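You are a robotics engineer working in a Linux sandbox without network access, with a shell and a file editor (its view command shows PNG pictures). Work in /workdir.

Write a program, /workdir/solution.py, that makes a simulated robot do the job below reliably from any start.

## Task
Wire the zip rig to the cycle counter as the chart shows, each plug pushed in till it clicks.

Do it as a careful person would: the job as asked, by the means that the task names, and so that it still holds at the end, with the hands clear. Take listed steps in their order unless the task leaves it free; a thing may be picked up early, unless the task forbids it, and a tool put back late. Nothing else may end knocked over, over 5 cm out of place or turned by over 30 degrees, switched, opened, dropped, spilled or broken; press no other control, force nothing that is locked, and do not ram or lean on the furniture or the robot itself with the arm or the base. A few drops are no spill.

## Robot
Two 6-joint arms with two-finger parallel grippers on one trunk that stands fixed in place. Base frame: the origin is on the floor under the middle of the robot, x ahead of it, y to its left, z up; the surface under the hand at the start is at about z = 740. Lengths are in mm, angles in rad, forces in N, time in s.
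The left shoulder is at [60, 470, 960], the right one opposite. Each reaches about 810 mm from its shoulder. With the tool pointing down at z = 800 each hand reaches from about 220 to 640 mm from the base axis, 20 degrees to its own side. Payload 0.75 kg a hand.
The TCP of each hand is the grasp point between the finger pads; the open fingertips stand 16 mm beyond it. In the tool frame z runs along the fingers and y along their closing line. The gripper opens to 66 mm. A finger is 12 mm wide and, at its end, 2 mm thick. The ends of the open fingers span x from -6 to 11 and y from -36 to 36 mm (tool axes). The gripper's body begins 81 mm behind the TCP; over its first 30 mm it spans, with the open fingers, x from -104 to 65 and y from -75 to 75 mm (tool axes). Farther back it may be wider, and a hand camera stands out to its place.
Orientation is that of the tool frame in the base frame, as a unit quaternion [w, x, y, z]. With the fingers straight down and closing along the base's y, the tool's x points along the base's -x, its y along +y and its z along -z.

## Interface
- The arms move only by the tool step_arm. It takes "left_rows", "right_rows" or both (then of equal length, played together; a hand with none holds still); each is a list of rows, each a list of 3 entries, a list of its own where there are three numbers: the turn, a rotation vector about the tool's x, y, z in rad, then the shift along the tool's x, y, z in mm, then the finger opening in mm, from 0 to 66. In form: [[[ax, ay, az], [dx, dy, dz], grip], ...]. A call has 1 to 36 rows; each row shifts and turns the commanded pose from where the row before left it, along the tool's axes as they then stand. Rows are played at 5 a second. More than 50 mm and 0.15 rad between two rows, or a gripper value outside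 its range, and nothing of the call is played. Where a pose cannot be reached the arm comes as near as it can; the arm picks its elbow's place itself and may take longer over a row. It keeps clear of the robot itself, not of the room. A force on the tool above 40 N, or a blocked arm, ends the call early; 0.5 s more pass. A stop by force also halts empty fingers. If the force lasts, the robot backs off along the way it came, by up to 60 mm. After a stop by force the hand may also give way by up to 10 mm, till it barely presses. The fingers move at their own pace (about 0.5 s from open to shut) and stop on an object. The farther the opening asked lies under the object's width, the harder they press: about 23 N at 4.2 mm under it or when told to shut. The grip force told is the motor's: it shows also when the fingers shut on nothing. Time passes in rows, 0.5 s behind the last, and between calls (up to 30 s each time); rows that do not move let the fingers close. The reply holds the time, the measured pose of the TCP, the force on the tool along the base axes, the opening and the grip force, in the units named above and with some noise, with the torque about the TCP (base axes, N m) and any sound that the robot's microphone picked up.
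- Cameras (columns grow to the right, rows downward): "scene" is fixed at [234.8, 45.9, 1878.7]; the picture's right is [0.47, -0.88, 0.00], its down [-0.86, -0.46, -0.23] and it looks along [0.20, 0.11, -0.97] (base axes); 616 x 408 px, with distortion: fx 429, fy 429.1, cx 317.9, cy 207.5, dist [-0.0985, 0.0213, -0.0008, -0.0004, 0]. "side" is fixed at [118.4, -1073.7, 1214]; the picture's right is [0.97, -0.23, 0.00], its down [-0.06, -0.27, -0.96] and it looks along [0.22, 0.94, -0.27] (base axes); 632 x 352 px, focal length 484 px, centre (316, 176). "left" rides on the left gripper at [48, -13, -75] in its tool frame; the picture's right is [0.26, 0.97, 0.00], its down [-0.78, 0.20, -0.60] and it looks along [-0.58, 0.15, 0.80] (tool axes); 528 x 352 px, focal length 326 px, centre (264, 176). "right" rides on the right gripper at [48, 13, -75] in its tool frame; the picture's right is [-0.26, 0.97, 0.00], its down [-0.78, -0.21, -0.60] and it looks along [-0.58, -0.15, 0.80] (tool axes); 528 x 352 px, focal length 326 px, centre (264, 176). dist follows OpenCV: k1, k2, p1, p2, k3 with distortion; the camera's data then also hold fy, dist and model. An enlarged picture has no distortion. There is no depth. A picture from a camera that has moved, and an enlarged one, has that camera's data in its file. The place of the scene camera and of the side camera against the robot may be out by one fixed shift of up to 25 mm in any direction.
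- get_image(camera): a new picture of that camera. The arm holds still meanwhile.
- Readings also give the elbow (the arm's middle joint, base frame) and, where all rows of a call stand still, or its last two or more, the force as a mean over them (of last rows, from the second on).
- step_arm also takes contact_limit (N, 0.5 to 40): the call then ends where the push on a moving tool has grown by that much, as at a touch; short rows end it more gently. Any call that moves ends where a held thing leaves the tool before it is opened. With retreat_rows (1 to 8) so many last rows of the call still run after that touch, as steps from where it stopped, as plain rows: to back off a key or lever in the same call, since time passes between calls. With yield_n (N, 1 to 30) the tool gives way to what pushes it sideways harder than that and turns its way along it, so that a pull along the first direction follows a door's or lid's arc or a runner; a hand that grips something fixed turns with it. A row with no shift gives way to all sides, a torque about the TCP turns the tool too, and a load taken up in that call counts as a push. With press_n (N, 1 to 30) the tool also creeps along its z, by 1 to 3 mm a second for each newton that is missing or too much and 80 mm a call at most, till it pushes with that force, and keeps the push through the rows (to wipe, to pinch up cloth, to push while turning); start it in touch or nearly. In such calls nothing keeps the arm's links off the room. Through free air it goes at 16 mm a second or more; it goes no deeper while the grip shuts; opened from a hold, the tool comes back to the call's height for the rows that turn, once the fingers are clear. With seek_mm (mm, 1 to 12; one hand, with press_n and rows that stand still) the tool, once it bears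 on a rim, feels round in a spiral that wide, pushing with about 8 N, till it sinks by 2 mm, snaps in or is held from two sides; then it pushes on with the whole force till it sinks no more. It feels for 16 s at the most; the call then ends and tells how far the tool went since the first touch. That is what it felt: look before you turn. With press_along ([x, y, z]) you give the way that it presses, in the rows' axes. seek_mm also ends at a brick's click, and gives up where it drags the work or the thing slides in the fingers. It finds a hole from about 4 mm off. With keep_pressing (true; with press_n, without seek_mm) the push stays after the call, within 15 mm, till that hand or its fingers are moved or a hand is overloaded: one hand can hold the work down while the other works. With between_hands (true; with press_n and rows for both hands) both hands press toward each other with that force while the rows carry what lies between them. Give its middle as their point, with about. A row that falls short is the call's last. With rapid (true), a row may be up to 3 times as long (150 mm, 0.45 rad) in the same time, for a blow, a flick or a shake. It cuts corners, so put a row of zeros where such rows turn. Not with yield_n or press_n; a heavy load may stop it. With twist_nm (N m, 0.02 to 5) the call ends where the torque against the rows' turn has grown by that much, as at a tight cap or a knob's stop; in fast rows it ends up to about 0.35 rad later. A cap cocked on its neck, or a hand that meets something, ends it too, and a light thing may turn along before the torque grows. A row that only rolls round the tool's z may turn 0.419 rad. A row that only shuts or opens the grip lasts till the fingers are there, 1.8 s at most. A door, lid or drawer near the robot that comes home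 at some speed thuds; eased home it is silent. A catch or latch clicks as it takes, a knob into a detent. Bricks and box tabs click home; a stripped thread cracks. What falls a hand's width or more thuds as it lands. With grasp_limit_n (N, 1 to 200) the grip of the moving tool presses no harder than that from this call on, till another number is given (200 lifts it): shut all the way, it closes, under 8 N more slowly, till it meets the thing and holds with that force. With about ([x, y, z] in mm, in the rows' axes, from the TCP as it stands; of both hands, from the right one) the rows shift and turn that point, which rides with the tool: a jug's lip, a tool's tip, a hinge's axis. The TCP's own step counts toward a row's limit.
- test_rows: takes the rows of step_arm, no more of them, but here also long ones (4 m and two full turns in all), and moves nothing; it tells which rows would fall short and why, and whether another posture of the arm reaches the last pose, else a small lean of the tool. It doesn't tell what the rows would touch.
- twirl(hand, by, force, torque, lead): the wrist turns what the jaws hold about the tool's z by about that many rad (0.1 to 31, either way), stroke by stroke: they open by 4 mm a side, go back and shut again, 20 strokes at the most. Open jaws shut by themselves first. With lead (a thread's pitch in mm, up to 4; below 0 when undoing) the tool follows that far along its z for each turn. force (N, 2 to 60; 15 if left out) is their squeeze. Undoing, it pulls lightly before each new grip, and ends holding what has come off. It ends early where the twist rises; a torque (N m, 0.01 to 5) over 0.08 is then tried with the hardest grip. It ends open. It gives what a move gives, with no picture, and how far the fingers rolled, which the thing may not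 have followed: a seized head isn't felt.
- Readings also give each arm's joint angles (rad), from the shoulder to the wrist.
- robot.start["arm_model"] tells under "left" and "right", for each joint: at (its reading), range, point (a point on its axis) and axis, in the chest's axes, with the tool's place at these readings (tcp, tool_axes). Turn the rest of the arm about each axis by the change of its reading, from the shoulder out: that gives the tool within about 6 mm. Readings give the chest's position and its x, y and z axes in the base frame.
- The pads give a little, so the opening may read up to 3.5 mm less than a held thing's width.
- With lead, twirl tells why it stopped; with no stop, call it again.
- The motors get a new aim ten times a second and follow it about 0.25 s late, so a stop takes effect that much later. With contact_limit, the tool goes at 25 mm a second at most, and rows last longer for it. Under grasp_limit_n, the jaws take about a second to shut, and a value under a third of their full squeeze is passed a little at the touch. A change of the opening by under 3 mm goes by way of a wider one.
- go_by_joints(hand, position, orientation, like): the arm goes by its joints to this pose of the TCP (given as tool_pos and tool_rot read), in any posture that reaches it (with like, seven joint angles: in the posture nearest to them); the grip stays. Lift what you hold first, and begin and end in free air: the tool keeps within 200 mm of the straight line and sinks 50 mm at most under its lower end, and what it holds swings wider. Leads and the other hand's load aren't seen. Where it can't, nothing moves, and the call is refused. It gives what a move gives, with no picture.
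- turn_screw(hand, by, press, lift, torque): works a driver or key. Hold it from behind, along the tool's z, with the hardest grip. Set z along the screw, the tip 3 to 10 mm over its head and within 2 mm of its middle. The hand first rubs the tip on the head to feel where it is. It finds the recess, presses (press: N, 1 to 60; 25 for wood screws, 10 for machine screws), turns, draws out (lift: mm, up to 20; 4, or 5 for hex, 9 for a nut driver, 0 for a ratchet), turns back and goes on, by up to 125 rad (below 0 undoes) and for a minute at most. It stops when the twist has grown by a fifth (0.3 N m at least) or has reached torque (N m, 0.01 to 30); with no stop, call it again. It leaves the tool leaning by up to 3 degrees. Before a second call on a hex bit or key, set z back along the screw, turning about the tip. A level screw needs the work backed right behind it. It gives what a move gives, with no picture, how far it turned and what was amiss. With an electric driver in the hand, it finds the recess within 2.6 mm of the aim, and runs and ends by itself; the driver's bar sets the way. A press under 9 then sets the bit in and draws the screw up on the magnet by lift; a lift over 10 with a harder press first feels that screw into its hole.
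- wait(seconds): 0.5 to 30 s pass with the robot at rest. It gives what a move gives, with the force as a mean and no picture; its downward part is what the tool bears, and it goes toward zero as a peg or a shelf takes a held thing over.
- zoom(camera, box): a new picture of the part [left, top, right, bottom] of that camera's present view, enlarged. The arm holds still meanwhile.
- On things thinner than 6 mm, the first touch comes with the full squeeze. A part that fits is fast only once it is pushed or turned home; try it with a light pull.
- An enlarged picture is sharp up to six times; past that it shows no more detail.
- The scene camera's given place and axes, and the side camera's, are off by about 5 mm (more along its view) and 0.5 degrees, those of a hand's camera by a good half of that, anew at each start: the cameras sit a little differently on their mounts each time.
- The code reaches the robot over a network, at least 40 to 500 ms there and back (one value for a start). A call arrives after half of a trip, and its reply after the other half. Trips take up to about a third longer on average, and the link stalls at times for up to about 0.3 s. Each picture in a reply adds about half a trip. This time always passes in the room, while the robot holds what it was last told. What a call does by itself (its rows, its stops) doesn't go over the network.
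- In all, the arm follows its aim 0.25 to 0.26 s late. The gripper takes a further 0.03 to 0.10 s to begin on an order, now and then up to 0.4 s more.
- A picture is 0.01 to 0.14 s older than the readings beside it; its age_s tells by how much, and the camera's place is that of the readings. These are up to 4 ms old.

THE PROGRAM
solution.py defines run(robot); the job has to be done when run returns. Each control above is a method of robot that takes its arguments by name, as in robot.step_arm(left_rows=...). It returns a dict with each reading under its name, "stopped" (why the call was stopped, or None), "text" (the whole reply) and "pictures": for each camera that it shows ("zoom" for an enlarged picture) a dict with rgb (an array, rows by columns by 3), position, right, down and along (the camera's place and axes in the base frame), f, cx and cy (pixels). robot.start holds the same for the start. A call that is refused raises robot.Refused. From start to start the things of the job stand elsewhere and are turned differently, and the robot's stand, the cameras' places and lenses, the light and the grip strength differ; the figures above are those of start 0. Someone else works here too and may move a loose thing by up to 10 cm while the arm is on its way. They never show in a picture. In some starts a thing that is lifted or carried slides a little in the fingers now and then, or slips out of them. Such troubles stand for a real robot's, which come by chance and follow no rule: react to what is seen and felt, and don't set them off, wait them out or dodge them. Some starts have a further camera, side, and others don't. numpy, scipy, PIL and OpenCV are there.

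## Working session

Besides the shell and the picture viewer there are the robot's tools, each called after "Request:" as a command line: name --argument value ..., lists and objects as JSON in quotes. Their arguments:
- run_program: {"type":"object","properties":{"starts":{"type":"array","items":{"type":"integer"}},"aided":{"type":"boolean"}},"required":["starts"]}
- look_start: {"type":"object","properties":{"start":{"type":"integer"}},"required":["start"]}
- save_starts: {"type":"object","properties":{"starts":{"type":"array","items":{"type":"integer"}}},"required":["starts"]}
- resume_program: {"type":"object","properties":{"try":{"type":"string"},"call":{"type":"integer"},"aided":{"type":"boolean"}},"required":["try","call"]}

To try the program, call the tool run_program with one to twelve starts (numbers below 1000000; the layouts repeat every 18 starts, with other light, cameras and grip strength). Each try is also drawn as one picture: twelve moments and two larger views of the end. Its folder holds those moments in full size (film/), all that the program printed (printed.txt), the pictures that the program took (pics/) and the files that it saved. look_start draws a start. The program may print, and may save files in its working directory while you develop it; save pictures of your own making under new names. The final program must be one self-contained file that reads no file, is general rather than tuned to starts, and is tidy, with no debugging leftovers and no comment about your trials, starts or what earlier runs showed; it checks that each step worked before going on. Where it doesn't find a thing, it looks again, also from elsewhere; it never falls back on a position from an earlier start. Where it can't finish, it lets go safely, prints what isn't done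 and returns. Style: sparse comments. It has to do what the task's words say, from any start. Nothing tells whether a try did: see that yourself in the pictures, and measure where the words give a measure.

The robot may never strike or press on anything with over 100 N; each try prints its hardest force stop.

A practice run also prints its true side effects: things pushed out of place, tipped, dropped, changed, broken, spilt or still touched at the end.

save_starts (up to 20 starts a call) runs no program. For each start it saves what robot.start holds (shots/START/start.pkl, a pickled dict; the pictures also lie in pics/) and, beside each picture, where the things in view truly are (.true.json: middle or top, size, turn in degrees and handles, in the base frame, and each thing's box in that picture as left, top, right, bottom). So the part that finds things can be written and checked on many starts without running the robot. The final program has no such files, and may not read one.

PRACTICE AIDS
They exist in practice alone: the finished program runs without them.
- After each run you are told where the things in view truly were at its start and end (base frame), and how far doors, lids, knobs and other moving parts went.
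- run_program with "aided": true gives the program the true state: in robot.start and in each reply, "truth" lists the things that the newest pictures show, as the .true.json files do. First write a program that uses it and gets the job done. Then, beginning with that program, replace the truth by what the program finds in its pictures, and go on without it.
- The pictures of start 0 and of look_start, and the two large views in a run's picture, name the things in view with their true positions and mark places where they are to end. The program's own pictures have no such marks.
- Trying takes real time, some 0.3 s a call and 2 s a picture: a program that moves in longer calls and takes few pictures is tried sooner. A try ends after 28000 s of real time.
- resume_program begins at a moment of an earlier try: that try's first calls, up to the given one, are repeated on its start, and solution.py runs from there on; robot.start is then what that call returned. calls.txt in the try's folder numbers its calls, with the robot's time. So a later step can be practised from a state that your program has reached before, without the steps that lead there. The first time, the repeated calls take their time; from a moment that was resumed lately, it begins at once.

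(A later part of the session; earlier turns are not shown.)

```bash
cd /workdir; cat src/h_push.py src/i_plan.py
```

```text
class Push:
    """Guides a held plug along a socket's axis. The arm is soft, so the command leads by what the push bends it."""

    STAND_OFF = -24.0
    ENTERED = 6.0
    MOST = 20.0
    LEASH = 92.0  # a command much farther ahead of the tool counts as a blocked arm

    def __init__(self, arm, hold, socket, offset):
        self.arm, self.hold, self.socket = arm, hold, socket
        self.offset = offset + [0, 0.6 * arm.side, -0.2]  # a push bends the arm inward

    def pose(self, depth):
        p, R = tool_pose(self.socket.plug_at(depth, self.socket.roll), self.hold)
        return p + self.offset, R

    @property
    def depth(self):
        return self.socket.depth(in_room(self.hold, *self.arm.pose()))

    def face(self, way):
        """Sets the arm's friction for going in (1), staying (0) or coming out (-1)."""
        self.arm.sense = way * np.sign(self.arm.ik(*self.pose(20)) - self.arm.ik(*self.pose(10)))

    def step(self, depth, force, rows=2):
        arm = self.arm
        q = arm.ik(*self.pose(depth))
        command = q + arm.lag(q, arm.give(q, self.socket.mouth, force * self.socket.axis))
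        lead = np.linalg.norm(arm.fk(command)[0] - arm.fk(arm.q)[0])
        command[0] = arm.q[0] + (command[0] - arm.q[0]) * self.LEASH / max(lead, self.LEASH)
        arm.play(np.linspace(arm.command, command, rows + 1)[1:])
        p, R = self.pose(self.depth)  # DBG
        note("  aim %.1f f %.0f -> %.1f" % (depth, force, self.depth), "off", arm.pose()[0] - p, np.degrees(turn_vector(arm.pose()[1] @ R.T)), "F", arm.force, "w", arm.width, "lead %.0f" % lead)  # DBG

    def advance(self, by, force):
        """A step along the axis that steers against sideways drift. Tells how far the plug went."""
        before = self.depth
        self.arm.trim += 0.4 * (self.arm.ik(*self.pose(before)) - self.arm.q)
        self.step(before + by, force)
        return abs(self.depth - before)

    def ease(self):
        self.face(0)
        self.step(self.depth, 0, 4)

    def line_up(self):
        self.arm.move(*self.pose(-12), step=5, within=0.7, tries=2)
        self.arm.move(*self.pose(-3), step=3, within=0.5, tries=3)
        note("  ready", self.arm.pose()[0] - self.pose(-3)[0], self.arm.force, self.arm.q)  # DBG

    def enter(self):
        """Gets the pin past the rim. Tells whether it is in."""
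        trim = self.arm.trim.copy()
        self.step(max(5, self.depth), 0, 4)
        for force in range(0, 13, 2):
            if self.depth < self.ENTERED:
                self.advance(3, force)
        self.arm.trim = trim
        return self.depth >= self.ENTERED

    def thrust(self):
        """Pushes a little harder whenever the plug sticks, till it clicks or the arm can do no more."""
        arm, clicks, force = self.arm, self.arm.clicks, 2.0
        self.face(1)
        for _ in range(24 if self.enter() else 0):
            by = 3 if self.depth < 28 else 2
            gain = self.advance(by, force)
            hard = force >= self.MOST or np.linalg.norm(arm.force) > 33
            if arm.clicks > clicks or self.depth > PIN_LENGTH + 6 or hard and gain < 0.3:
                break
            if gain < by - 1 and not hard:
                force += 2
        if arm.clicks > clicks and self.depth < PIN_LENGTH + 0.5:
            self.step(PIN_LENGTH + 0.5, force)
        self.ease()

    def drive(self):
        """Thrusts as long as that gains ground. Tells whether the plug clicked."""
        arm, clicks = self.arm, self.arm.clicks
        for _ in range(6):
            before = self.depth
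            try:
                self.thrust()
            except Trouble as trouble:
                print(f"{self.socket.colour} plug: {trouble}")
                self.face(0)
            if arm.clicks > clicks or arm.width < 2 or not max(12, before + 0.3) < self.depth < PIN_LENGTH + 6:
                break
        return arm.clicks > clicks

    def withdraw(self):
        force = 0.0
        self.face(-1)
        for _ in range(24):
            if self.depth < self.ENTERED:
                return self.arm.move(*self.pose(self.STAND_OFF), step=5)
            stuck = self.advance(-3, -force) < 2
            if stuck and np.linalg.norm(self.arm.force) > 33:
                break
            force = np.clip(force + (2 if stuck else -2), 0, self.MOST)
        self.ease()
        raise Trouble("it sticks in the socket")


BACK_OFF = 36.0
TILTS = 30, 22, 38


@dataclass(eq=False)
class Grip:
    """A way to take a plug. Unless it is direct, the plug is only moved to a better place."""

    arm: Arm
    part: Part
    hold: Plug
    direct: bool
    cost: float


class Planner:
    def __init__(self, arms, room):
        self.arms, self.room = arms, room

    def route(self, arm, p, R, hold=None, then=()):
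        """A way to this pose over whatever stands on the table, or None."""
        a, Ra = arm.pose()
        least = min(4, self.room.clearance(a, Ra, arm.opening, hold) - 1)
        drawn_in = min([panel.x for panel in self.room.panels], default=500) - 120
        for height, far in itertools.product((815, 860, 930), (1000, drawn_in)):
            up, over = (np.maximum(v, [-1000, -1000, height]) for v in (a, p))
            leave, arrive = (np.r_[np.clip(v[0], 280, far) if v[2] < 900 else v[0], v[1:]] for v in (up, over))
            path = [arm.q]
            for via in ((up, Ra), (leave, Ra), (arrive, R), (over, R), (p, R)):
                goal = arm.ik(*via)
                if abs(goal - path[-1]).max() > 2e-3:
                    path += arm.line(path[-1], goal, 25 if hold else 40)
            if (all(arm.at_ease(q, 0.4) and self.room.clearance(*arm.pose(q), arm.opening, hold) > least for q in path[1:])
                    and arm.allows(path + [arm.ik(*pose) for pose in then])):
                return path[1:] or path
        return None

    def push_cost(self, arm, hold, socket, roll, spare=1.0):
        """How awkward it is for this hand to push the plug home, rolled so about its pin; infinite if it can't."""
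        poses = [tool_pose(socket.plug_at(depth, roll), hold) for depth in (Push.STAND_OFF, PIN_LENGTH + 2 * spare)]
        joints = [arm.ik(*pose) for pose in poses]
        if not all(arm.at_ease(q, spare) and abs(q[3]) < 1.6 - 0.3 * spare and self.room.clearance(*pose, 20) > 4 * spare - 3
                   for q, pose in zip(joints, poses)):
            return np.inf
        bend = arm.give(joints[1], socket.mouth, socket.axis)
        across = max(0, -arm.side * socket.mouth[1])
        return abs(roll) / 25 + 150 * np.linalg.norm(bend) + across / 30 + max(0, 1 - joints[1][2])

    def best_push(self, arm, hold, socket, spare=1.0):
        """The least cost, and its roll."""
        return min((self.push_cost(arm, hold, socket, roll, spare), roll)
                   for roll in -arm.side * np.array([-10, 0, 10, 18, 25, 30, 35]))

    def pushers(self, socket):
        """The costs of the hands and tilts that suit this socket. After failures, less will do."""
        costs = {(arm, tilt): self.best_push(arm, hold_for(socket.colour, tilt), socket)[0]
                 for arm in self.arms for tilt in TILTS}
        return {way: cost for way, cost in costs.items() if cost < min(costs.values()) + 2 + len(socket.failures) / 2}

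    def turns_well(self, arm, hold, socket, plug, goal):
        """Whether the wrist, carrying the plug to the goal, turns it the way that doesn't loop its lead."""
        halfway = np.mean([arm.ik(*tool_pose(place, hold)) for place in (plug, goal)], axis=0)
        meant = heading((socket.winding(plug) + socket.winding(goal)) / 2)
        return in_room(hold, *arm.pose(halfway)).axes[:, 0] @ meant[:, 0] > 0

    def grips(self, plug, socket):
        """The ways to take this plug, best first."""
        kinds = [(BY_BODY, tilt, lean, 0) for tilt in TILTS for lean in (0, 8, 15)]
        kinds += [(BY_BODY, tilt, lean, yaw) for tilt in (10, 0, -10) for lean in (0, 8, 15, 18) for yaw in (0, 180)]
        if plug.score > 0.6:  # the width between the fingers doesn't tell these parts from a cable
            kinds += [(part, tilt, lean, 0) for part in (BY_BOOT, BY_PIN) for tilt in (0, 15) for lean in (0, 12, 18, 24, 30)]
        kinds += [(part, tilt, -lean, yaw) for part, tilt, lean, yaw in kinds if lean]
        pushes, grips = self.pushers(socket), []
        for arm, (part, tilt, lean, yaw) in itertools.product(self.arms, kinds):
            hold = hold_for(plug.colour, tilt, lean, part, yaw)
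            p, R = tool_pose(levelled(plug), hold)
            gap = gap_to_stand(arm, p, R, part.opening)
            if (gap > -2 and arm.reaches(p, R) and arm.reaches(p - BACK_OFF * R[:, 2], R)
                    and self.room.clearance(p, R, part.opening) > 4):
                push = pushes.get((arm, tilt), np.inf)
                if push < np.inf and not self.turns_well(arm, hold, socket, levelled(plug), socket.plug_at(0)):
                    push = np.inf
                cost = min(push + abs(tilt - 30) / 30, 8 + abs(tilt) / 15 + yaw / 90 + 2 * (part is not BY_BODY))
                cost += abs(lean) / 5 + max(0, 8 - gap) + 150 * self.room.crowding(plug, part)
                cost += sum(3 * (old.part is part) + 3 * np.allclose(old.hold.axes, hold.axes) for old in socket.failures if old)
                grips.append(Grip(arm, part, hold, push < np.inf, cost))
        return sorted(grips, key=lambda grip: grip.cost)

    def free_spot(self, arm, plug, hold, socket):
        """A bare place where this hand can lay the plug, and from which it can be plugged in; or None."""
        takers = [(other, hold_for(plug.colour, tilt)) for other, tilt in self.pushers(socket)]
        anchors = [s.mouth for s in self.room.sockets if s.seated and s.colour == plug.colour]
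        axes = heading(socket.side * np.clip(socket.side * socket.winding(plug), 40, 75))
        under = patch(range(-40, 51, 5), range(-21, 22, 3))
        spots = [Plug(plug.colour, np.array([x, y, REST_Z]), axes, score=0.7)
                 for x in np.arange(285, socket.panel.x - 110, 6) for y in plug.centre[1] + np.arange(-420, 421, 30)]
        spots.sort(key=lambda spot: 3000 * self.room.share(self.room.clutter, spot, under)
                   + np.linalg.norm(spot.centre - plug.centre)
                   + sum(5 * max(0, np.linalg.norm(spot.centre - anchor) - 520) for anchor in anchors))

        def taken_from(spot, taker, usual):
            p, R = tool_pose(spot, usual)
            return (all(taker.reaches(p - taker.side * slack * Y, R) for slack in (0, 40))
                    and self.turns_well(taker, usual, socket, spot, socket.plug_at(0)))

        for spot in spots:
            p, R = tool_pose(spot, hold)
            if (arm.reaches(p, R) and arm.reaches(p + 70 * Z, R) and self.turns_well(arm, hold, socket, plug, spot)
                    and any(taken_from(spot, *taker) for taker in takers)):
                return spot
        return None

    def pairs(self):
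        """Each loose plug with its socket. A lead's left end goes to the left box."""
        for socket in self.room.open_sockets():
            ends = self.room.open_sockets(socket.colour)
            plugs = sorted(self.room.plugs(socket.colour), key=lambda plug: -plug.score)[:len(ends)]
            plugs.sort(key=lambda plug: -plug.centre[1])
            if len(plugs) == len(ends):
                yield plugs[ends.index(socket)], socket
            elif plugs and (plugs[0].centre[1] > 100) == (socket is ends[0]):
                yield plugs[0], socket

    def buries(self, plug, socket):
        """How many loose plugs of other leads this lead may come to lie on, once it hangs from this socket."""
        ys = [s.mouth[1] for s in self.room.sockets if s.colour == plug.colour and (s.seated or s is socket)]
        front = plug.centre[0] - 130 if len(ys) == 1 else 0
        spans = [other.centre[1] + other.axes[1, 0] * np.array([-25, TIP]) for other in self.room.loose
                 if other.colour != plug.colour and other.centre[0] > front]
        return sum(span.max() > min(ys) - 30 and span.min() < max(ys) + 30 for span in spans)

    def choose(self, arm):
        """The next plug and its socket. Those near the boxes go first, so that no lead is drawn over a loose plug."""
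        def cost(pair):
            plug, socket = pair
            other_end = min(p.centre[0] for p in self.room.plugs(plug.colour))
            at_edge = other_end < min(245, plug.centre[0])  # moving this end might shove the other off the table
            return (100 * len(socket.failures) + 150 * (socket.side != arm.side) + 350 * at_edge - plug.centre[0]
                    + 400 * self.buries(plug, socket) + 4500 * self.room.crowding(plug, BY_BODY))

        return min((pair for pair in self.pairs() if pair[1].tries < 10), key=cost, default=None)
```

```bash
cd /workdir; cat src/j_job.py src/k_run.py src/x_dbg.py
```

```text
class Job:
    SEARCH = (285, 55, 0, 0.6), (470, 0, 0, 0.6), (380, 30, -25, 0.55), (285, -20, 10, 0.45), (450, 55, 20, 0.45), (540, 0, 0, 0.5)

    def __init__(self, robot):
        self.troubles = Trouble, robot.Refused
        self.arms = self.left, self.right = Arm(robot, "left"), Arm(robot, "right")
        self.survey = Survey(self.arms)
        self.room = Room(self.survey.panels)
        self.planner = Planner(self.arms, self.room)
        self.out = self.grip = self.held = None

    @contextmanager
    def going_on(self, during):
        try:
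            yield
        except self.troubles as trouble:
            print(f"{during}: {trouble}")

    # Moving about

    def park(self, arm):
        p, R = np.array([280.0, 420 * arm.side, 1010]), attitude(0)
        for _ in range(3):
            with self.going_on("Parking"):
                a, Ra = arm.pose()
                if a[2] < 900 and (path := self.planner.route(arm, p, R)):
                    arm.follow(path)
                elif a[2] < 900:
                    arm.move([np.clip(a[0], 280, 420), a[1], 930], Ra)
                return arm.swing(p, R)
        raise Trouble(f"the {arm.name} hand doesn't get back to its side")

    def use(self, arm):
        """Only one arm is over the table at a time."""
        if self.out not in (None, arm):
            self.park(self.out)
        self.out = arm
        if not arm.in_step:
            self.park(arm)

    def travel(self, arm, p, R, hold=None):
        path = self.planner.route(arm, p, R, hold)
        if path is None:
            raise Trouble(f"the {arm.name} hand has no clear way")
        arm.follow(path)

    def visit(self, arm, poses):
        """A picture from the first of these poses that the arm gets to, or None."""
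        for p, R in poses:
            if arm.reaches(p, R) and p[2] > 810:
                with self.going_on("On the way to a look"):
                    self.use(arm)
                    if path := self.planner.route(arm, p, R):
                        arm.follow(path)
                        arm.grip(66)
                        return arm.view()
        return None

    # Looking

    def sight_sockets(self, arm, target, distance, inward, pitch, roll):
        view = self.visit(arm, [arm.viewpoint(np.array(target), distance, -inward * arm.side, pitch, roll * arm.side)])
        if view:
            self.survey.add(view)

    def find_panels(self):
        panels = self.survey.panels
        for (x, pitch), y in itertools.product(((570, 27), (570, 40), (510, 33)), (335, 25, 260, 100, 410, -50, 180, -130)):
            if len(panels) < 2 and not any(abs(panel.y - y) < 130 for panel in panels):
                self.sight_sockets(self.left, (x, y, SOCKET_Z), 350, 0, pitch, 0)
        if len(panels) != 2:
            raise Trouble("the two rows of sockets weren't found")
        panels.sort(key=lambda panel: -panel.y)

    def calibrate(self, arm):
        """Sights the sockets from many sides, which shows how the arm and its camera are out."""
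        left_box, right_box = self.survey.panels
        for way in ((250, -25, 35, 0), (250, 15, 25, 12), (280, 0, 35, 0), (290, -15, 25, 0), (300, 30, 40, 0), (320, 20, 30, 0)):
            if arm is self.left and self.survey.count(arm, left_box) < 3:
                self.sight_sockets(arm, left_box.middle, *way)
        for way in ((340, 0, 25, 0), (340, 15, 40, 12), (340, 30, 45, 0), (340, 30, 17, -12), (250, 45, 17, 0),
                    (250, 45, 40, -12), (250, 15, 25, -12), (250, 0, 17, 12), (300, -25, 35, 0)):
            self.sight_sockets(arm, right_box.middle, *way)
        for way in itertools.product((300, 380), (10, 35, -10), (22, 33), (0,)):
            if self.survey.count(arm, right_box) < 5:
                self.sight_sockets(arm, right_box.middle, *way)
        note("sightings", arm.name, self.survey.count(arm, left_box), self.survey.count(arm, right_box))  # DBG
        if self.survey.count(arm) < 3:
            raise Trouble(f"the {arm.name} camera doesn't show the sockets")

    def read_chart(self):
        panels, labels = self.survey.panels, socket_labels(self.survey)
        middle = (panels[0].middle + panels[1].middle) / 2 + [150, 0, 170]
        for arm, shift, inward in itertools.product((self.right, self.left), (0, 70, -70), (20, 0)):
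            view = self.visit(arm, [arm.viewpoint(middle + shift * Y, distance, -inward * arm.side, pitch, aside=(0.24, 0.13))
                                    for distance in (500, 470, 440) for pitch in (5, 15)])
            colours = view and read_chart(view, panels, labels)
            note("chart", arm.name, shift, inward, bool(view), colours)  # DBG
            if colours:
                self.room.sockets = [Socket(panels[i // 5], i % 5, 1 if i < 5 else -1, colour) for i, colour in enumerate(colours)]
                return
        raise Trouble("the chart couldn't be read")

    def overlook(self, arm, x, y, twist=0, least=0.6):
        """Notes what lies round this place on the table."""
        sight = unit(np.array([0, 0, 16]) - arm.eye)
        target = np.array([max(x, 285), y, TABLE])
        turns = [attitude(twist - yaw * arm.side, tilt) for yaw in (15, 45) for tilt in (-22, -8, 8)]
        view = self.visit(arm, [(target - R @ (arm.eye + distance * sight), R) for R in turns for distance in (350, 290)])
        if view:
            self.room.note(view, least)

    def sweep(self, *strips):
        """Places from which to look over these strips of the table."""
        for x, shift, twist, least in strips:
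            for arm in sorted(self.arms, key=lambda arm: arm is not self.out):
                for y in range(140, 620, 110) if arm is self.left else range(-30, -500, -110):
                    yield arm, x, y + shift, twist * arm.side, least

    def see_hold(self, arm, hold, socket):
        """How the plug really sits in the fingers, and how far the socket lies from where it was taken to be."""
        guess = in_room(hold, *arm.pose())
        view = arm.close_view(np.r_[guess.centre + BOOT @ guess.axes.T, socket.mouth + RING @ socket.panel.axes.T])
        plug = fit_held(view, guess, on_edge=arm.width > BODY_WIDTH + 1.7)
        if plug.score < 0.45:
            raise Trouble("it isn't seen in the fingers")
        note("covered", pin_covered(view, plug))  # DBG
        if pin_covered(view, plug) > 0.35 and len(socket.failures) < 4:
            raise Trouble("a lead hangs over its pin")
        offset = ring_offset(view, socket.mouth, socket.panel.axes, plug)
        note("hold", plug.score, guess.axes.T @ (plug.centre - guess.centre), np.degrees(turn_vector(guess.axes.T @ plug.axes)), "ring", offset)  # DBG
        return in_tool(plug, view.tcp, view.tool), offset

    # Handling

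    def approach(self, plug, socket):
        """Brings a hand over the plug. Returns the grip that it is to take, and where the plug is laid if not in its socket."""
        for grip in self.planner.grips(plug, socket)[:20]:
            spot = None if grip.direct else self.planner.free_spot(grip.arm, levelled(plug), grip.hold, socket)
            if grip.direct or spot:
                self.use(grip.arm)
                grip.arm.grip(grip.part.opening)
                p, R = tool_pose(levelled(plug), grip.hold)
                if path := self.planner.route(grip.arm, p - BACK_OFF * R[:, 2], R, then=[(p, R)]):
                    grip.arm.follow(path)
                    return grip, spot
        raise Trouble("no hand gets to it")

    def grasp(self, grip, plug):
        arm = grip.arm
        arm.grip(BY_BODY.opening)
        view = arm.view()
        seen = fit_plug(view, likeness(view, plug.colour), plug, LYING * [1, 1, 2, 5, 2, 1], (8, 6, 4, 2, 1, 0.6))
        self.room.forget(plug)
        note("pre", seen.score, seen.centre, seen.centre - plug.centre, seen.yaw - plug.yaw)  # DBG
        if seen.score < (min(0.55, plug.score - 0.1) if grip.part is BY_BODY else 0.55):
            raise Trouble("it isn't where it was seen")
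        self.take(arm, *tool_pose(levelled(seen), grip.hold), grip.part, seen.on_edge and grip.part is BY_BODY)
        self.held = grip.hold
        return levelled(seen)

    def take(self, arm, p, R, part, on_edge):
        arm.grip(part.opening)
        arm.move(p - 20 * R[:, 2], R, step=10, within=1.5, tries=3)
        note("gap", gap_to_stand(arm, p, R, arm.opening))  # DBG
        arm.follow(arm.line(arm.q, arm.ik(p, R), 6), learn=False)
        note("down", R.T @ (arm.pose()[0] - p), arm.force)  # DBG
        if np.linalg.norm(arm.pose()[0] - p) > 6:
            raise Trouble("the fingers didn't get down beside it")
        arm.grip(0)
        note("width", arm.width)  # DBG
        if not -3.5 < arm.width - part.width < (6 if on_edge else 1.7):
            raise Trouble("the fingers didn't close on it alone")

    def lift(self, arm, plug, tangled):
        """Draws the plug out from under whatever is over it, and up."""
        p, R = tool_pose(plug, self.held)

        def room_above(back):
            return min(8, *(self.room.clearance(p - back * X + rise * Z, R, arm.width, self.held) for rise in range(20, 80, 8)))

        behind = p - 50 * plug.axes[:, 0] + Z
        if (tangled and arm.reaches(behind, R) and gap_to_stand(arm, behind, R, arm.width) > 4
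                and self.room.clearance(behind, R, arm.width, self.held) > 4):
            note("slide")  # DBG
            p = behind
            arm.move(p, R, step=10)
        back = max((0, 25, 50, 75), key=room_above)
        if back:
            note("back", back)  # DBG
            arm.move(p - back * X + 4 * Z, R, step=12)
        arm.move(p - back * X + 35 * Z, R, step=12)

    def let_go(self, arm):
        """Opens a little, and draws the fingers back along their length."""
        if arm.opening == 0:
            arm.grip(arm.width + 7)
        self.held = None
        p, R = arm.pose()
        arm.move(p - BACK_OFF * R[:, 2], R, step=10)

    def lay_down(self, arm, spot):
        p, R = tool_pose(spot, self.held)
        self.travel(arm, p + 25 * Z, R, self.held)
        arm.move(p + 15 * Z, R, step=10, within=2, tries=3)
        arm.follow(arm.line(arm.q, arm.ik(p + 1.5 * Z, R), 6), learn=False)
        note("laid", arm.pose()[0] - p, arm.width, arm.force)  # DBG
        self.let_go(arm)
        self.room.loose.append(spot)

    def stand_off(self, arm, socket):
        """Brings the held plug before its socket, rolled as suits the arm."""
        for spare in (1, 0.6, 0.3):
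            cost, socket.roll = self.planner.best_push(arm, self.held, socket, spare)
            if cost < np.inf:
                note("roll", socket.roll, cost, spare)  # DBG
                return self.travel(arm, *tool_pose(socket.plug_at(Push.STAND_OFF, socket.roll), self.held), self.held)
        raise Trouble("it sits badly in the fingers")

    def plug_in(self, arm, socket):
        self.held = squared(self.held)
        self.stand_off(arm, socket)
        for _ in range(2):
            self.held, offset = self.see_hold(arm, self.held, socket)
            if self.planner.push_cost(arm, self.held, socket, socket.roll, spare=0.3) == np.inf:
                self.stand_off(arm, socket)
                self.held, offset = self.see_hold(arm, self.held, socket)
            socket.push = Push(arm, self.held, socket, offset)
            socket.push.line_up()
            if self.push_home(socket):
                return
        raise Trouble("it doesn't click in")

    def push_home(self, socket):
        """A plug is let go only once it has clicked. Otherwise it is drawn out again."""
        push, arm = socket.push, socket.push.arm
        socket.seated = push.drive()
        if socket.seated:
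            self.let_go(arm)
            p, R = arm.pose()
            arm.move(p + 20 * Z, R)
        else:
            push.withdraw()
        return socket.seated

    def recover(self, socket):
        """Sets down what is held, takes the hand off the table and looks what lies there."""
        arm = self.out
        plug = self.held and in_room(self.held, *arm.pose())
        socket.doubtful = bool(plug and socket.push) and socket.panel.depth(plug.centre + TIP * plug.axes[:, 0]) > Push.ENTERED
        with self.going_on("Laying it down"):
            if plug and arm.width > 2 and not socket.doubtful:
                if spot := self.planner.free_spot(arm, plug, self.held, socket):
                    self.lay_down(arm, spot)
        x, y, z = arm.pose()[0]
        with self.going_on("Letting go"):
            if arm.opening == 0 or z < 800:
                self.let_go(arm)
        self.overlook(arm, min(x, socket.panel.x - 90), y)

    def serve(self, socket, plug):
        self.overlook(self.left if plug.centre[1] > 60 else self.right, plug.centre[0] - 30, plug.centre[1])
        near = [p for p in self.room.plugs(plug.colour) if np.linalg.norm(p.centre - plug.centre) < 150]
        if not near:
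            return
        plug = max(near, key=lambda p: p.score)
        self.grip, spot = self.approach(plug, socket)
        grip = self.grip  # DBG
        note("grip", grip.arm.name, grip.part.at, np.degrees([np.arctan2(grip.hold.axes[2, 0], -grip.hold.axes[0, 0]), np.arcsin(grip.hold.axes[1, 2])]), grip.direct, grip.cost, "clutter", self.room.crowding(plug, grip.part), self.room.overlaid(plug))  # DBG
        arm, tangled = self.grip.arm, self.room.overlaid(plug) or len(socket.failures) % 2
        self.lift(arm, self.grasp(self.grip, plug), tangled)
        if spot:
            note("spot", spot.centre, spot.yaw)  # DBG
            self.lay_down(arm, spot)
            socket.failures = [None] * len(socket.failures)
        else:
            self.plug_in(arm, socket)

    def revisit(self, socket):
        """Looks closely at a socket. A plug that sticks in it but isn't home is taken and pushed again."""
        push, arm = socket.push, socket.push.arm
        p, R = push.pose(PIN_LENGTH - 5)
        note("revisit", socket.index, socket.colour)  # DBG
        self.use(arm)
        arm.grip(BY_BODY.opening)
        self.travel(arm, p - BACK_OFF * R[:, 2], R)
        plug = socket.find_plug(arm.view())
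        socket.seated = bool(plug) and socket.depth(plug) > (26 if socket.seated else 28)
        if plug and not socket.seated:
            self.take(arm, *push.pose(socket.depth(plug)), BY_BODY, on_edge=True)
            self.held = push.hold
            if not self.push_home(socket):
                self.plug_in(arm, socket)

    def attempt(self, step, socket, *more):
        self.grip, socket.doubtful = None, False
        try:
            step(socket, *more)
        except self.troubles as trouble:
            print(f"{socket.colour} plug: {trouble}")
            socket.failures.append(self.grip)
            self.recover(socket)

    # The job

    def wire(self):
        search = self.sweep(*self.SEARCH)
        while self.room.open_sockets():
            if pair := self.planner.choose(self.out):
                plug, socket = pair
                socket.tries += 1
                note("==", socket.index, socket.colour, plug.centre, round(plug.yaw), socket.mouth)  # DBG
                self.attempt(self.serve, socket, plug)
                for _ in range(2):
                    if socket.doubtful:
                        self.attempt(self.revisit, socket)
                if socket.seated:
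                    search = self.sweep(*self.SEARCH)
                elif socket.tries in (4, 7):
                    for place in self.sweep((350, 0, 15, 0.6)):
                        self.overlook(*place)
            elif place := next(search, None):
                self.overlook(*place)
            else:
                break

    def inspect(self):
        """Looks over both boxes, and closely at any socket that doesn't show as it should."""
        for arm, panel in zip(self.arms, self.room.panels):
            view = self.visit(arm, [arm.viewpoint(panel.middle - 20 * X, distance, -inward * arm.side, 50)
                                    for inward in (0, 20, 35) for distance in (260, 300)])
            for socket in self.room.sockets:
                if view and socket.panel is panel and socket.push:
                    plug = socket.find_plug(view)
                    if not (socket.seated and plug and socket.depth(plug) > 26.5):
                        self.attempt(self.revisit, socket)

    def work(self):
        for arm in (self.right, self.left):
            self.park(arm)
        self.find_panels()
        for arm in self.arms:
            self.calibrate(arm)
        self.read_chart()
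        for place in self.sweep((285, 0, 0, 0.6)):
            self.overlook(*place)
        note([(p.colour, p.centre.round().tolist(), round(p.yaw), round(p.score, 2)) for p in self.room.loose], self.survey.panels)  # DBG
        for _ in range(3):
            self.wire()
            self.inspect()
            if not self.room.open_sockets():
                break

    def run(self):
        with self.going_on("Stopped"):
            self.work()
        with self.going_on("At the end"):
            if self.out:
                self.out.grip(max(self.out.opening, BY_BODY.opening))
                self.park(self.out)
        for socket in self.room.open_sockets():
            box = "left" if socket.side > 0 else "right"
            print(f"Not done: the {socket.colour} lead isn't in socket {socket.index + 1} from the left on the {box} box.")
        if not self.room.sockets:
            print("Not done: no lead is plugged in.")
        elif not self.room.open_sockets():
            print("All ten plugs are home.")


def run(robot):
    Job(robot).run()


import pickle,time,traceback
np.set_printoptions(precision=1,suppress=True,linewidth=170)
SPY=[]
import builtins
LOGF=open('log.txt','w')
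def note(*a): builtins.print('[%d]'%SPY[0].n,*[round(float(x),2) if isinstance(x,(float,np.floating)) else x for x in a],file=LOGF,flush=True)
def print(*a,**k): builtins.print('[%d]'%SPY[0].n,*[str(x)[:110] for x in a]);note('!!',*a)
class Spy:
    def __init__(s,robot):
        s.robot=robot;s.start=robot.start;s.Refused=robot.Refused;s.truth=robot.start.get('truth');s.n=0;s.t=0;s.last=robot.start;SPY[:]=[s]
    def __getattr__(s,name):
        f=getattr(s.robot,name)
        def g(**kw):
            r=f(**kw);s.n+=1;s.last=r;s.t=r.get('time_s',s.t)
            if name=='step_arm':
                ex=[l for l in r['text'].split('\n') if not l.startswith(('left_','right_','chest','time_s','left joints','right joints','stops so far'))]
                if ex: note('  >>',' | '.join(ex))
            if r.get('truth'): s.truth=r['truth']
            return r
        return g
    def plugs(s,c=None): return [(t['name'][:-5],np.array(t['centre']),(t['yaw']+270)%360-180,t['tilt']) for t in (s.truth or []) if t['name'].endswith('plug') and c in (None,t['name'][:-5])]
VIEWS=[]
def _wrap(name):
    f=getattr(Arm,name)
    def g(self,*a):
        v=f(self,*a);r=self.robot.last
        import sys
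        fr=sys._getframe(1);tag=fr.f_code.co_name
        if tag=='visit': tag=fr.f_back.f_code.co_name
        loc={k:dict(vars(x)) for k,x in fr.f_locals.items() if isinstance(x,Plug)}
        if 'socket' in fr.f_locals: loc['mouth']=fr.f_locals['socket'].mouth;loc['roll']=fr.f_locals['socket'].roll
        pic=dict(list(r['pictures'].values())[0]);png=cv2.imencode('.png',pic.pop('rgb'))[1]
        VIEWS.append(dict(n=self.robot.n,hand=self.name,q=v.q,pic=pic,png=png,truth=self.robot.plugs(),errors=self.errors.copy(),tag=tag,width=self.width,loc=loc))
        return v
    setattr(Arm,name,g)
_wrap('view');_wrap('close_view')
def run(robot):
    robot=Spy(robot);job=Job(robot)
    try: job.run()
    except Exception: builtins.print(traceback.format_exc());note(traceback.format_exc())
    print('seated',[s.seated for s in job.room.sockets],'cpu',time.process_time())
    pickle.dump(dict(views=VIEWS,start=dict(robot.start),errors=[a.errors for a in job.arms],panels=[(p.x,p.y,p.yaw) for p in job.survey.panels],clutter=job.room.clutter,sockets=[(s.colour,s.roll,s.seated) for s in job.room.sockets]),open('dump.pkl','wb'))
```

```bash
cd /workdir; cat src/c_panel.py src/d_plug.py
```

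```text
def find_rings(view):
    """Pale rings with a dark hole, as rows of column, row and diameter."""
    grey = cv2.GaussianBlur(cv2.resize(view.rgb[..., 0], None, fx=2, fy=2, interpolation=cv2.INTER_CUBIC), (0, 0), 1)
    hits = []
    for level in (28, 35, 45, 58, 72, 90, 110, 130, 155):
        contours, tree = cv2.findContours(np.uint8(grey > level), cv2.RETR_CCOMP, cv2.CHAIN_APPROX_NONE)
        for hole, links in zip(contours, tree[0] if contours else ()):
            rim = contours[links[3]]
            if links[3] < 0 or len(hole) < 8 or not 25 < len(rim) < 900:
                continue
            (centre, size, angle), (middle, bore, _) = cv2.fitEllipse(rim), cv2.fitEllipse(hole)
            local = (rim[:, 0] - centre) @ heading(angle)[:2, :2] / size * 2
            if (np.std(np.linalg.norm(local, axis=1)) < 0.04 and 0.25 ** 2 < np.prod(bore) / np.prod(size) < 0.52 ** 2
                    and np.hypot(*np.subtract(centre, middle)) < 0.08 * max(size)):
                hits.append([centre[0] / 2 - 0.25, centre[1] / 2 - 0.25, max(size) / 2])
    hits, rings = np.reshape(hits, (-1, 3)), []
    while len(hits):
        same = np.linalg.norm(hits[:, :2] - hits[0, :2], axis=1) < 3
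        rings.append(np.median(hits[same], axis=0))
        hits = hits[~same]
    return np.reshape(rings, (-1, 3))


def find_socket_rows(view):
    """Each full row of five sockets in the view: its pixels from left to right, and roughly its middle."""
    rings = find_rings(view)
    places = view.position + view.ray(rings[:, :2]) * view.f * 2 * RING_RADIUS / rings[:, 2:]
    for a, b in itertools.permutations(range(len(rings)), 2):
        span = places[a] - places[b]
        if abs(span[1] - 4 * PITCH) > 45 or np.linalg.norm(span) > 6 * PITCH:
            continue
        expected = view.project(np.linspace(places[a], places[b], 5))
        gaps = np.linalg.norm(expected[:, None] - rings[:, :2], axis=2) / rings[:, 2]
        if gaps.min(axis=1).max() < 0.45:
            row = gaps.argmin(axis=1)
            yield rings[row, :2], places[row].mean(axis=0)


@dataclass(eq=False)
class Panel:
    """The front of a box. Its yaw points into the box."""

    x: float
    y: float
    yaw: float = 0.0

    @property
    def middle(self):
        return np.array([self.x, self.y, SOCKET_Z])

    @property
    def axes(self):
        return heading(self.yaw)

    @property
    def sockets(self):
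        return self.middle + np.outer(PITCH * np.arange(2, -3, -1), self.axes[:, 1])

    def depth(self, points):
        """How deep points lie in the box, or in what stands on it; negative outside."""
        x, y, z = np.moveaxis((points - self.middle) @ self.axes, -1, 0)
        return np.max([np.min([x - back, 122 - abs(y), top - z], axis=0) for back, top in ((0, 42), (22, 72))], axis=0)


class Survey:
    """Fits the panels' places and both arms' errors to every sighting of the sockets."""

    SPREAD = np.repeat([0.05, 2.5, 0.005], [6, 3, 3])

    def __init__(self, arms):
        self.arms, self.panels, self.sightings = arms, [], []

    def add(self, view):
        rows = list(find_socket_rows(view))
        for pixels, middle in rows:
            known = [p for p in self.panels if abs(p.y - middle[1]) < 130]
            if not known:
                known = [Panel(*middle[:2])]
                self.panels += known
            self.sightings.append((view, known[0], pixels))
        if rows:
            self.fit()
        return bool(rows)

    def misses(self, values):
        for arm, errors in zip(self.arms, values[:24].reshape(2, 12)):
            arm.errors = errors * self.SPREAD
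        for panel, place in zip(self.panels, values[24:].reshape(-1, 3)):
            panel.x, panel.y, panel.yaw = place
        misses = [values[:24], values[26::3] / 10]
        for view, panel, pixels in self.sightings:
            view.locate(view.arm.errors)
            misses.append((view.project(panel.sockets) - pixels).ravel() / 0.4)
        return np.concatenate(misses)

    def fit(self):
        start = np.r_[np.ravel([arm.errors / self.SPREAD for arm in self.arms]),
                      np.ravel([(p.x, p.y, p.yaw) for p in self.panels])]
        rough = least_squares(self.misses, start, x_scale="jac", max_nfev=8)
        self.misses(least_squares(self.misses, rough.x, x_scale="jac", loss="soft_l1", f_scale=2, max_nfev=8).x)

    def count(self, arm, panel=None):
        return sum(view.arm is arm and panel in (None, seen) for view, seen, _ in self.sightings)




HUES = {"red": (1, 10), "orange": (24, 10), "yellow": (50, 13), "green": (140, 30), "white": None}


def ramp(value, low, high):
    return np.clip((value - low) / (high - low), 0, 1)


def likeness(view, colour):
    """For each pixel, from 0 to 1, how well it passes for the lead of this colour."""
    rgb = cv2.GaussianBlur(np.float32(view.rgb), (0, 0), 0.7)
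    hue, saturation, value = cv2.split(cv2.cvtColor(rgb, cv2.COLOR_RGB2HSV))
    if HUES[colour] is None:
        bluish = abs(hue - 210) < 50
        return ramp(saturation, 0.3 + 0.1 * bluish, 0.18 + 0.08 * bluish) * ramp(rgb.min(axis=2), 50, 85)
    middle, width = HUES[colour]
    off = abs((hue - middle + 180) % 360 - 180)
    return ramp(off, 1.25 * width, 0.9 * width) * ramp(saturation, 0.2, 0.42) * ramp(value, 25, 50)


def other_leads(masks, colour):
    others = np.max([mask for other, mask in masks.items() if other != colour], axis=0)
    return cv2.morphologyEx(others * (masks[colour] < others), cv2.MORPH_OPEN, np.ones((3, 3)))


def bare_table(view):
    hue, saturation, value = cv2.split(cv2.cvtColor(np.float32(view.rgb), cv2.COLOR_RGB2HSV))
    return np.float32((abs(hue - 206) < 18) & (saturation > 0.3) & (value > 70))


def hoops(*sections):
    angles = np.linspace(0, 2 * np.pi, 48, endpoint=False)
    return np.array([[x, r * np.cos(a), r * np.sin(a)] for x, r in sections for a in angles])


def rounded_box(half, radius):
    ways = unit(np.array(list(itertools.product((0.0, 1.0), repeat=3))[1:]))
    return np.array([(np.array(half) - radius + radius * way) * signs
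                     for way in ways for signs in itertools.product((-1, 1), repeat=3)])


BODY = rounded_box([14.85, 6.85, 6.85], 2.65)
BOOT = hoops((-14.85, 4.4), (-24.75, 3.0))
PIN = hoops((15, PIN_RADIUS), (TIP, PIN_RADIUS))
CORD = hoops((-25, 2.0), (-33, 3.5))
RING = hoops((0, RING_RADIUS))


def sample(image, pixels):
    return cv2.remap(image, np.float32(pixels), None, cv2.INTER_LINEAR, borderMode=cv2.BORDER_REPLICATE)


def in_picture(view, pixels, margin=2):
    return np.all((pixels > margin) & (pixels < np.array(view.rgb.shape[1::-1]) - 1 - margin), axis=-1)


def silhouette(view, centre, axes, solids, covers):
    """Points about a millimetre apart on the outline of some convex solids, and their outward normals."""
    hulls = []
    for solid in solids + covers:
        pixels = view.project(centre + solid @ axes.T)
        order = cv2.convexHull(np.float32(pixels), returnPoints=False)[:, 0]
        order = np.r_[order, order[0]]
        sides = np.diff(pixels[order], axis=0)
        hulls.append((solid[order], pixels[order], unit(sides[:, ::-1] * [1, -1]), np.linalg.norm(sides, axis=1)))
    scale, points, normals = view.scale(centre), [], []
    for hull in hulls[:len(solids)]:
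        corners, _, outward, lengths = hull
        run = np.r_[0, np.cumsum(lengths)]
        marks = np.arange(0, run[-1], scale)
        on = np.column_stack([np.interp(marks, run, corners[:, k]) for k in range(3)])
        pixels = view.project(centre + on @ axes.T)
        free = in_picture(view, pixels)
        for other in hulls:
            if other is not hull:
                free &= ((pixels[:, None] - other[1][:-1]) * other[2]).sum(axis=2).max(axis=1) > 0.5 * scale
        points.append(on[free])
        normals.append(outward[np.searchsorted(run, marks[free], side="right") - 1])
    return np.concatenate(points), np.concatenate(normals)


def find_edges(view, mask, pixels, normals, reach, gap, depth):
    """Along each normal, the sharpest step out of the mask, and how clear it is."""
    steps = np.arange(-reach, reach + 0.1, 0.25)
    line = pixels[:, None] + steps[:, None] * normals[:, None]
    rgb, out = np.float32(view.rgb), normals[:, None]
    slope = np.linalg.norm(sample(rgb, line + 0.7 * out) - sample(rgb, line - 0.7 * out), axis=2)
    within = np.max([sample(mask, line - k * gap * out) for k in range(1, depth + 1)], axis=0)
    clear = within * (1 - sample(mask, line + gap * out))
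    best = (slope * clear * np.exp(-0.7 * (steps / reach) ** 2)).argmax(axis=1)
    each = np.arange(len(pixels))
    contrast = slope / (np.linalg.norm(sample(rgb, line), axis=2) + 20)
    return line[each, best], (clear * ramp(contrast, 0.04, 0.14))[each, best]


def fit_outline(view, mask, centre, axes, spread, solids, covers, reaches):
    """Moves a model till its outline lies on the mask's edges. Also gives the share that does."""
    def placed(change):
        return centre + axes @ change[:3], axes @ turn(change[3:])

    def misses(change):
        p, R = placed(change)
        return ((view.project(p + points @ R.T) - edges) * normals).sum(axis=1)

    change, scale = np.zeros(6), view.scale(centre)
    noise = max(0.5, 0.12 * scale)
    for reach in reaches:
        p, R = placed(change)
        points, normals = silhouette(view, p, R, solids, covers)
        if len(points) < 20:
            return centre, axes, 0.0
        edges, clear = find_edges(view, mask, view.project(p + points @ R.T), normals,
                                  max(2, reach * scale), max(1.5, 0.4 * scale), int(np.clip(1.6 * scale, 1, 6)))
        for _ in range(4):
            miss = misses(change)
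            slopes = np.column_stack([(misses(change + 1e-4 * way) - miss) / 1e-4 for way in np.eye(6)])
            weight = clear / (1 + (miss / max(noise, 0.3 * reach * scale)) ** 2) / noise ** 2 / 4
            change -= np.linalg.solve(slopes.T * weight @ slopes + np.diag(1 / spread ** 2),
                                      slopes.T * weight @ miss + change / spread ** 2)
    fit_outline.last = edges, clear, misses(change)  # DBG
    return *placed(change), np.mean((clear > 0.4) & (abs(misses(change)) < 2.5 * noise))


@dataclass(eq=False)
class Plug:
    """The middle of a plug's body, and its axes with x along the pin."""

    colour: str
    centre: np.ndarray
    axes: np.ndarray
    score: float = 0.0

    @property
    def yaw(self):
        return np.degrees(np.arctan2(self.axes[1, 0], self.axes[0, 0]))

    @property
    def on_edge(self):
        return abs(self.axes[2, 1:]).min() > 0.25


LOG = []  # DBG
LYING = np.array([8, 8, 1, 0.05, 0.05, 0.3])  # how freely a fit may shift and turn the plug
HELD = np.array([5, 1, 5, 0.03, 0.2, 0.03])


def fit_plug(view, mask, guess, spread, reaches):
    return Plug(guess.colour, *fit_outline(view, mask, guess.centre, guess.axes, spread,
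                                           [BODY, BOOT], [PIN, CORD], reaches))


def seen_share(view, mask, plug, points):
    pixels = view.project(plug.centre + np.atleast_3d(points) @ plug.axes.T)
    return sample(mask, pixels) * in_picture(view, pixels)


def cord_behind(view, mask, plug):
    """From -1 to 1: how much more of the lead is seen behind the plug than ahead of it."""
    fan = np.array([[r * heading(a)[:, 0] for a in np.linspace(-1, 1, 21) * 0.55 * r] for r in range(20, 75, 5)])
    return seen_share(view, mask, plug, -fan).max(axis=1).mean() - seen_share(view, mask, plug, fan).max(axis=1).mean()


def patch(xs, ys):
    return np.array([[[x, y, 0.0] for x in xs] for y in ys])


def on_open_table(view, panels, point):
    low = view.position + np.linspace(0.6, 1, 20)[:, None] * (point - view.position)
    return 150 < point[0] < 680 and abs(point[1]) < 720 and not any(p.depth(low).max() > 0 for p in panels)


def find_plugs(view, colour, panels, least):
    """The plugs of this colour that lie on the table: places where the lead is thick, tried both ways round."""
    mask, bare, lit, plugs = likeness(view, colour), bare_table(view), np.float32(view.rgb.max(axis=2) > 55), []
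    bridged = cv2.morphologyEx(mask, cv2.MORPH_CLOSE, cv2.getStructuringElement(cv2.MORPH_ELLIPSE, (9, 9)))
    mask = np.maximum(mask, bridged * (1 - bare))
    thickness = cv2.distanceTransform(np.uint8(mask > 0.5), cv2.DIST_L2, 5)
    pixels = np.dstack(np.meshgrid(np.arange(mask.shape[1]), np.arange(mask.shape[0])))
    places = view.on_level(pixels, REST_Z)
    distance = (places - view.position) @ view.axes[:, 2]
    thickness *= distance / view.f * (distance < 600)
    for _ in range(12):
        peak = np.unravel_index(thickness.argmax(), mask.shape)
        if thickness[peak] < 4.5:
            break
        near = np.linalg.norm(places - places[peak], axis=2) < max(30, 2.5 * thickness[peak])
        core = places[near & (thickness > 0.65 * thickness[peak])]
        wide, thickness[near] = thickness[peak] > 14, 0
        if wide or len(core) < 6 or not on_open_table(view, panels, core.mean(axis=0)):
            continue
        long = np.linalg.eigh(np.cov(core[:, :2].T))[1][:, 1]
        fits = [fit_plug(view, mask, Plug(colour, core.mean(axis=0), heading(yaw)), LYING, (6, 4, 2.5, 1.5, 1))
                for yaw in np.degrees(np.arctan2(long[1], long[0])) + np.array([0, 180])]
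        best = max(fits, key=lambda plug: plug.score + 0.5 * cord_behind(view, mask, plug))
        filled = seen_share(view, mask, best, patch(range(-22, 12, 2), (-2, 0, 2))).mean()
        flanked = seen_share(view, bare, best, patch(range(-24, 30, 2), (-17, -13, 13, 17))).mean()
        in_box = max(panel.depth(best.centre + TIP * best.axes[:, 0]) for panel in panels) > 8
        best.score *= seen_share(view, lit, best, patch(range(-60, 61, 4), (0,))).mean()
        LOG.append((best, filled, flanked, cord_behind(view, mask, best)))  # DBG
        if best.score > least and filled > 0.7 and flanked > 0.4 and cord_behind(view, mask, best) > least - 0.5 and not in_box:
            plugs.append(best)
    return plugs


def fit_held(view, guess, on_edge):
    """A plug between the fingers, which may have slid or tipped from the guess. Its roll about the pin is ignored."""
    mask, fits = likeness(view, guess.colour), []
    roll, spread = turn(X * on_edge * np.pi / 4), HELD + 0.2 * on_edge * np.eye(6)[3]
    for shift, pitch in itertools.product(((0, 0, 0), (7, 0, 0), (-7, 0, 0), (0, 0, -6)), (0, 0.3, -0.3)):
        start = Plug(guess.colour, guess.centre + guess.axes @ shift, guess.axes @ turn(Y * pitch) @ roll)
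        fit = fit_plug(view, mask, start, spread, (5, 3, 2, 1, 0.6, 0.6))
        fit.axes = fit.axes @ turn(X * angle_about(X, Y, fit.axes.T @ guess.axes[:, 1]))
        left_out = seen_share(view, mask, fit, patch((17, 18, 19), (-5, -4, 4, 5)) + 6 * Z).mean()
        fit.score -= 0.4 * left_out + (np.linalg.norm(fit.centre - guess.centre) / 35) ** 2
        fits.append(fit)
    return max(fits, key=lambda fit: fit.score)


def pin_covered(view, plug):
    """How much of a coloured lead shows across the pin. The pin's own reflections end at its sides."""
    leads = np.max([likeness(view, colour) for colour in HUES if HUES[colour]], axis=0)
    left, middle, right = seen_share(view, leads, plug, patch(range(26, 48), (5.5, 0, -5.5)) + 2 * Z).mean(axis=1)
    return min(middle, max(left, right))


def ring_offset(view, mouth, axes, plug):
    """How far, along its panel, a socket's pale ring lies from where it is expected; none if it isn't clear."""
    red = np.float32(view.rgb[..., 0])
    dark, pale = np.percentile(sample(red, view.project(mouth + patch(range(-13, 14), range(-13, 14))[..., ::-1] @ axes.T)), [25, 85])
    covers = [(plug.centre + solid @ plug.axes.T - mouth) @ axes for solid in (PIN, BODY)]
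    seen, _, score = fit_outline(view, ramp((red - dark) / (pale - dark + 1), 0.35, 0.65), mouth, axes,
                                 np.array([0.05, 3, 3, 1e-3, 1e-3, 1e-3]), [RING], covers, (3, 2, 1, 0.6))
    return (seen - mouth) * (score > 0.2)
```

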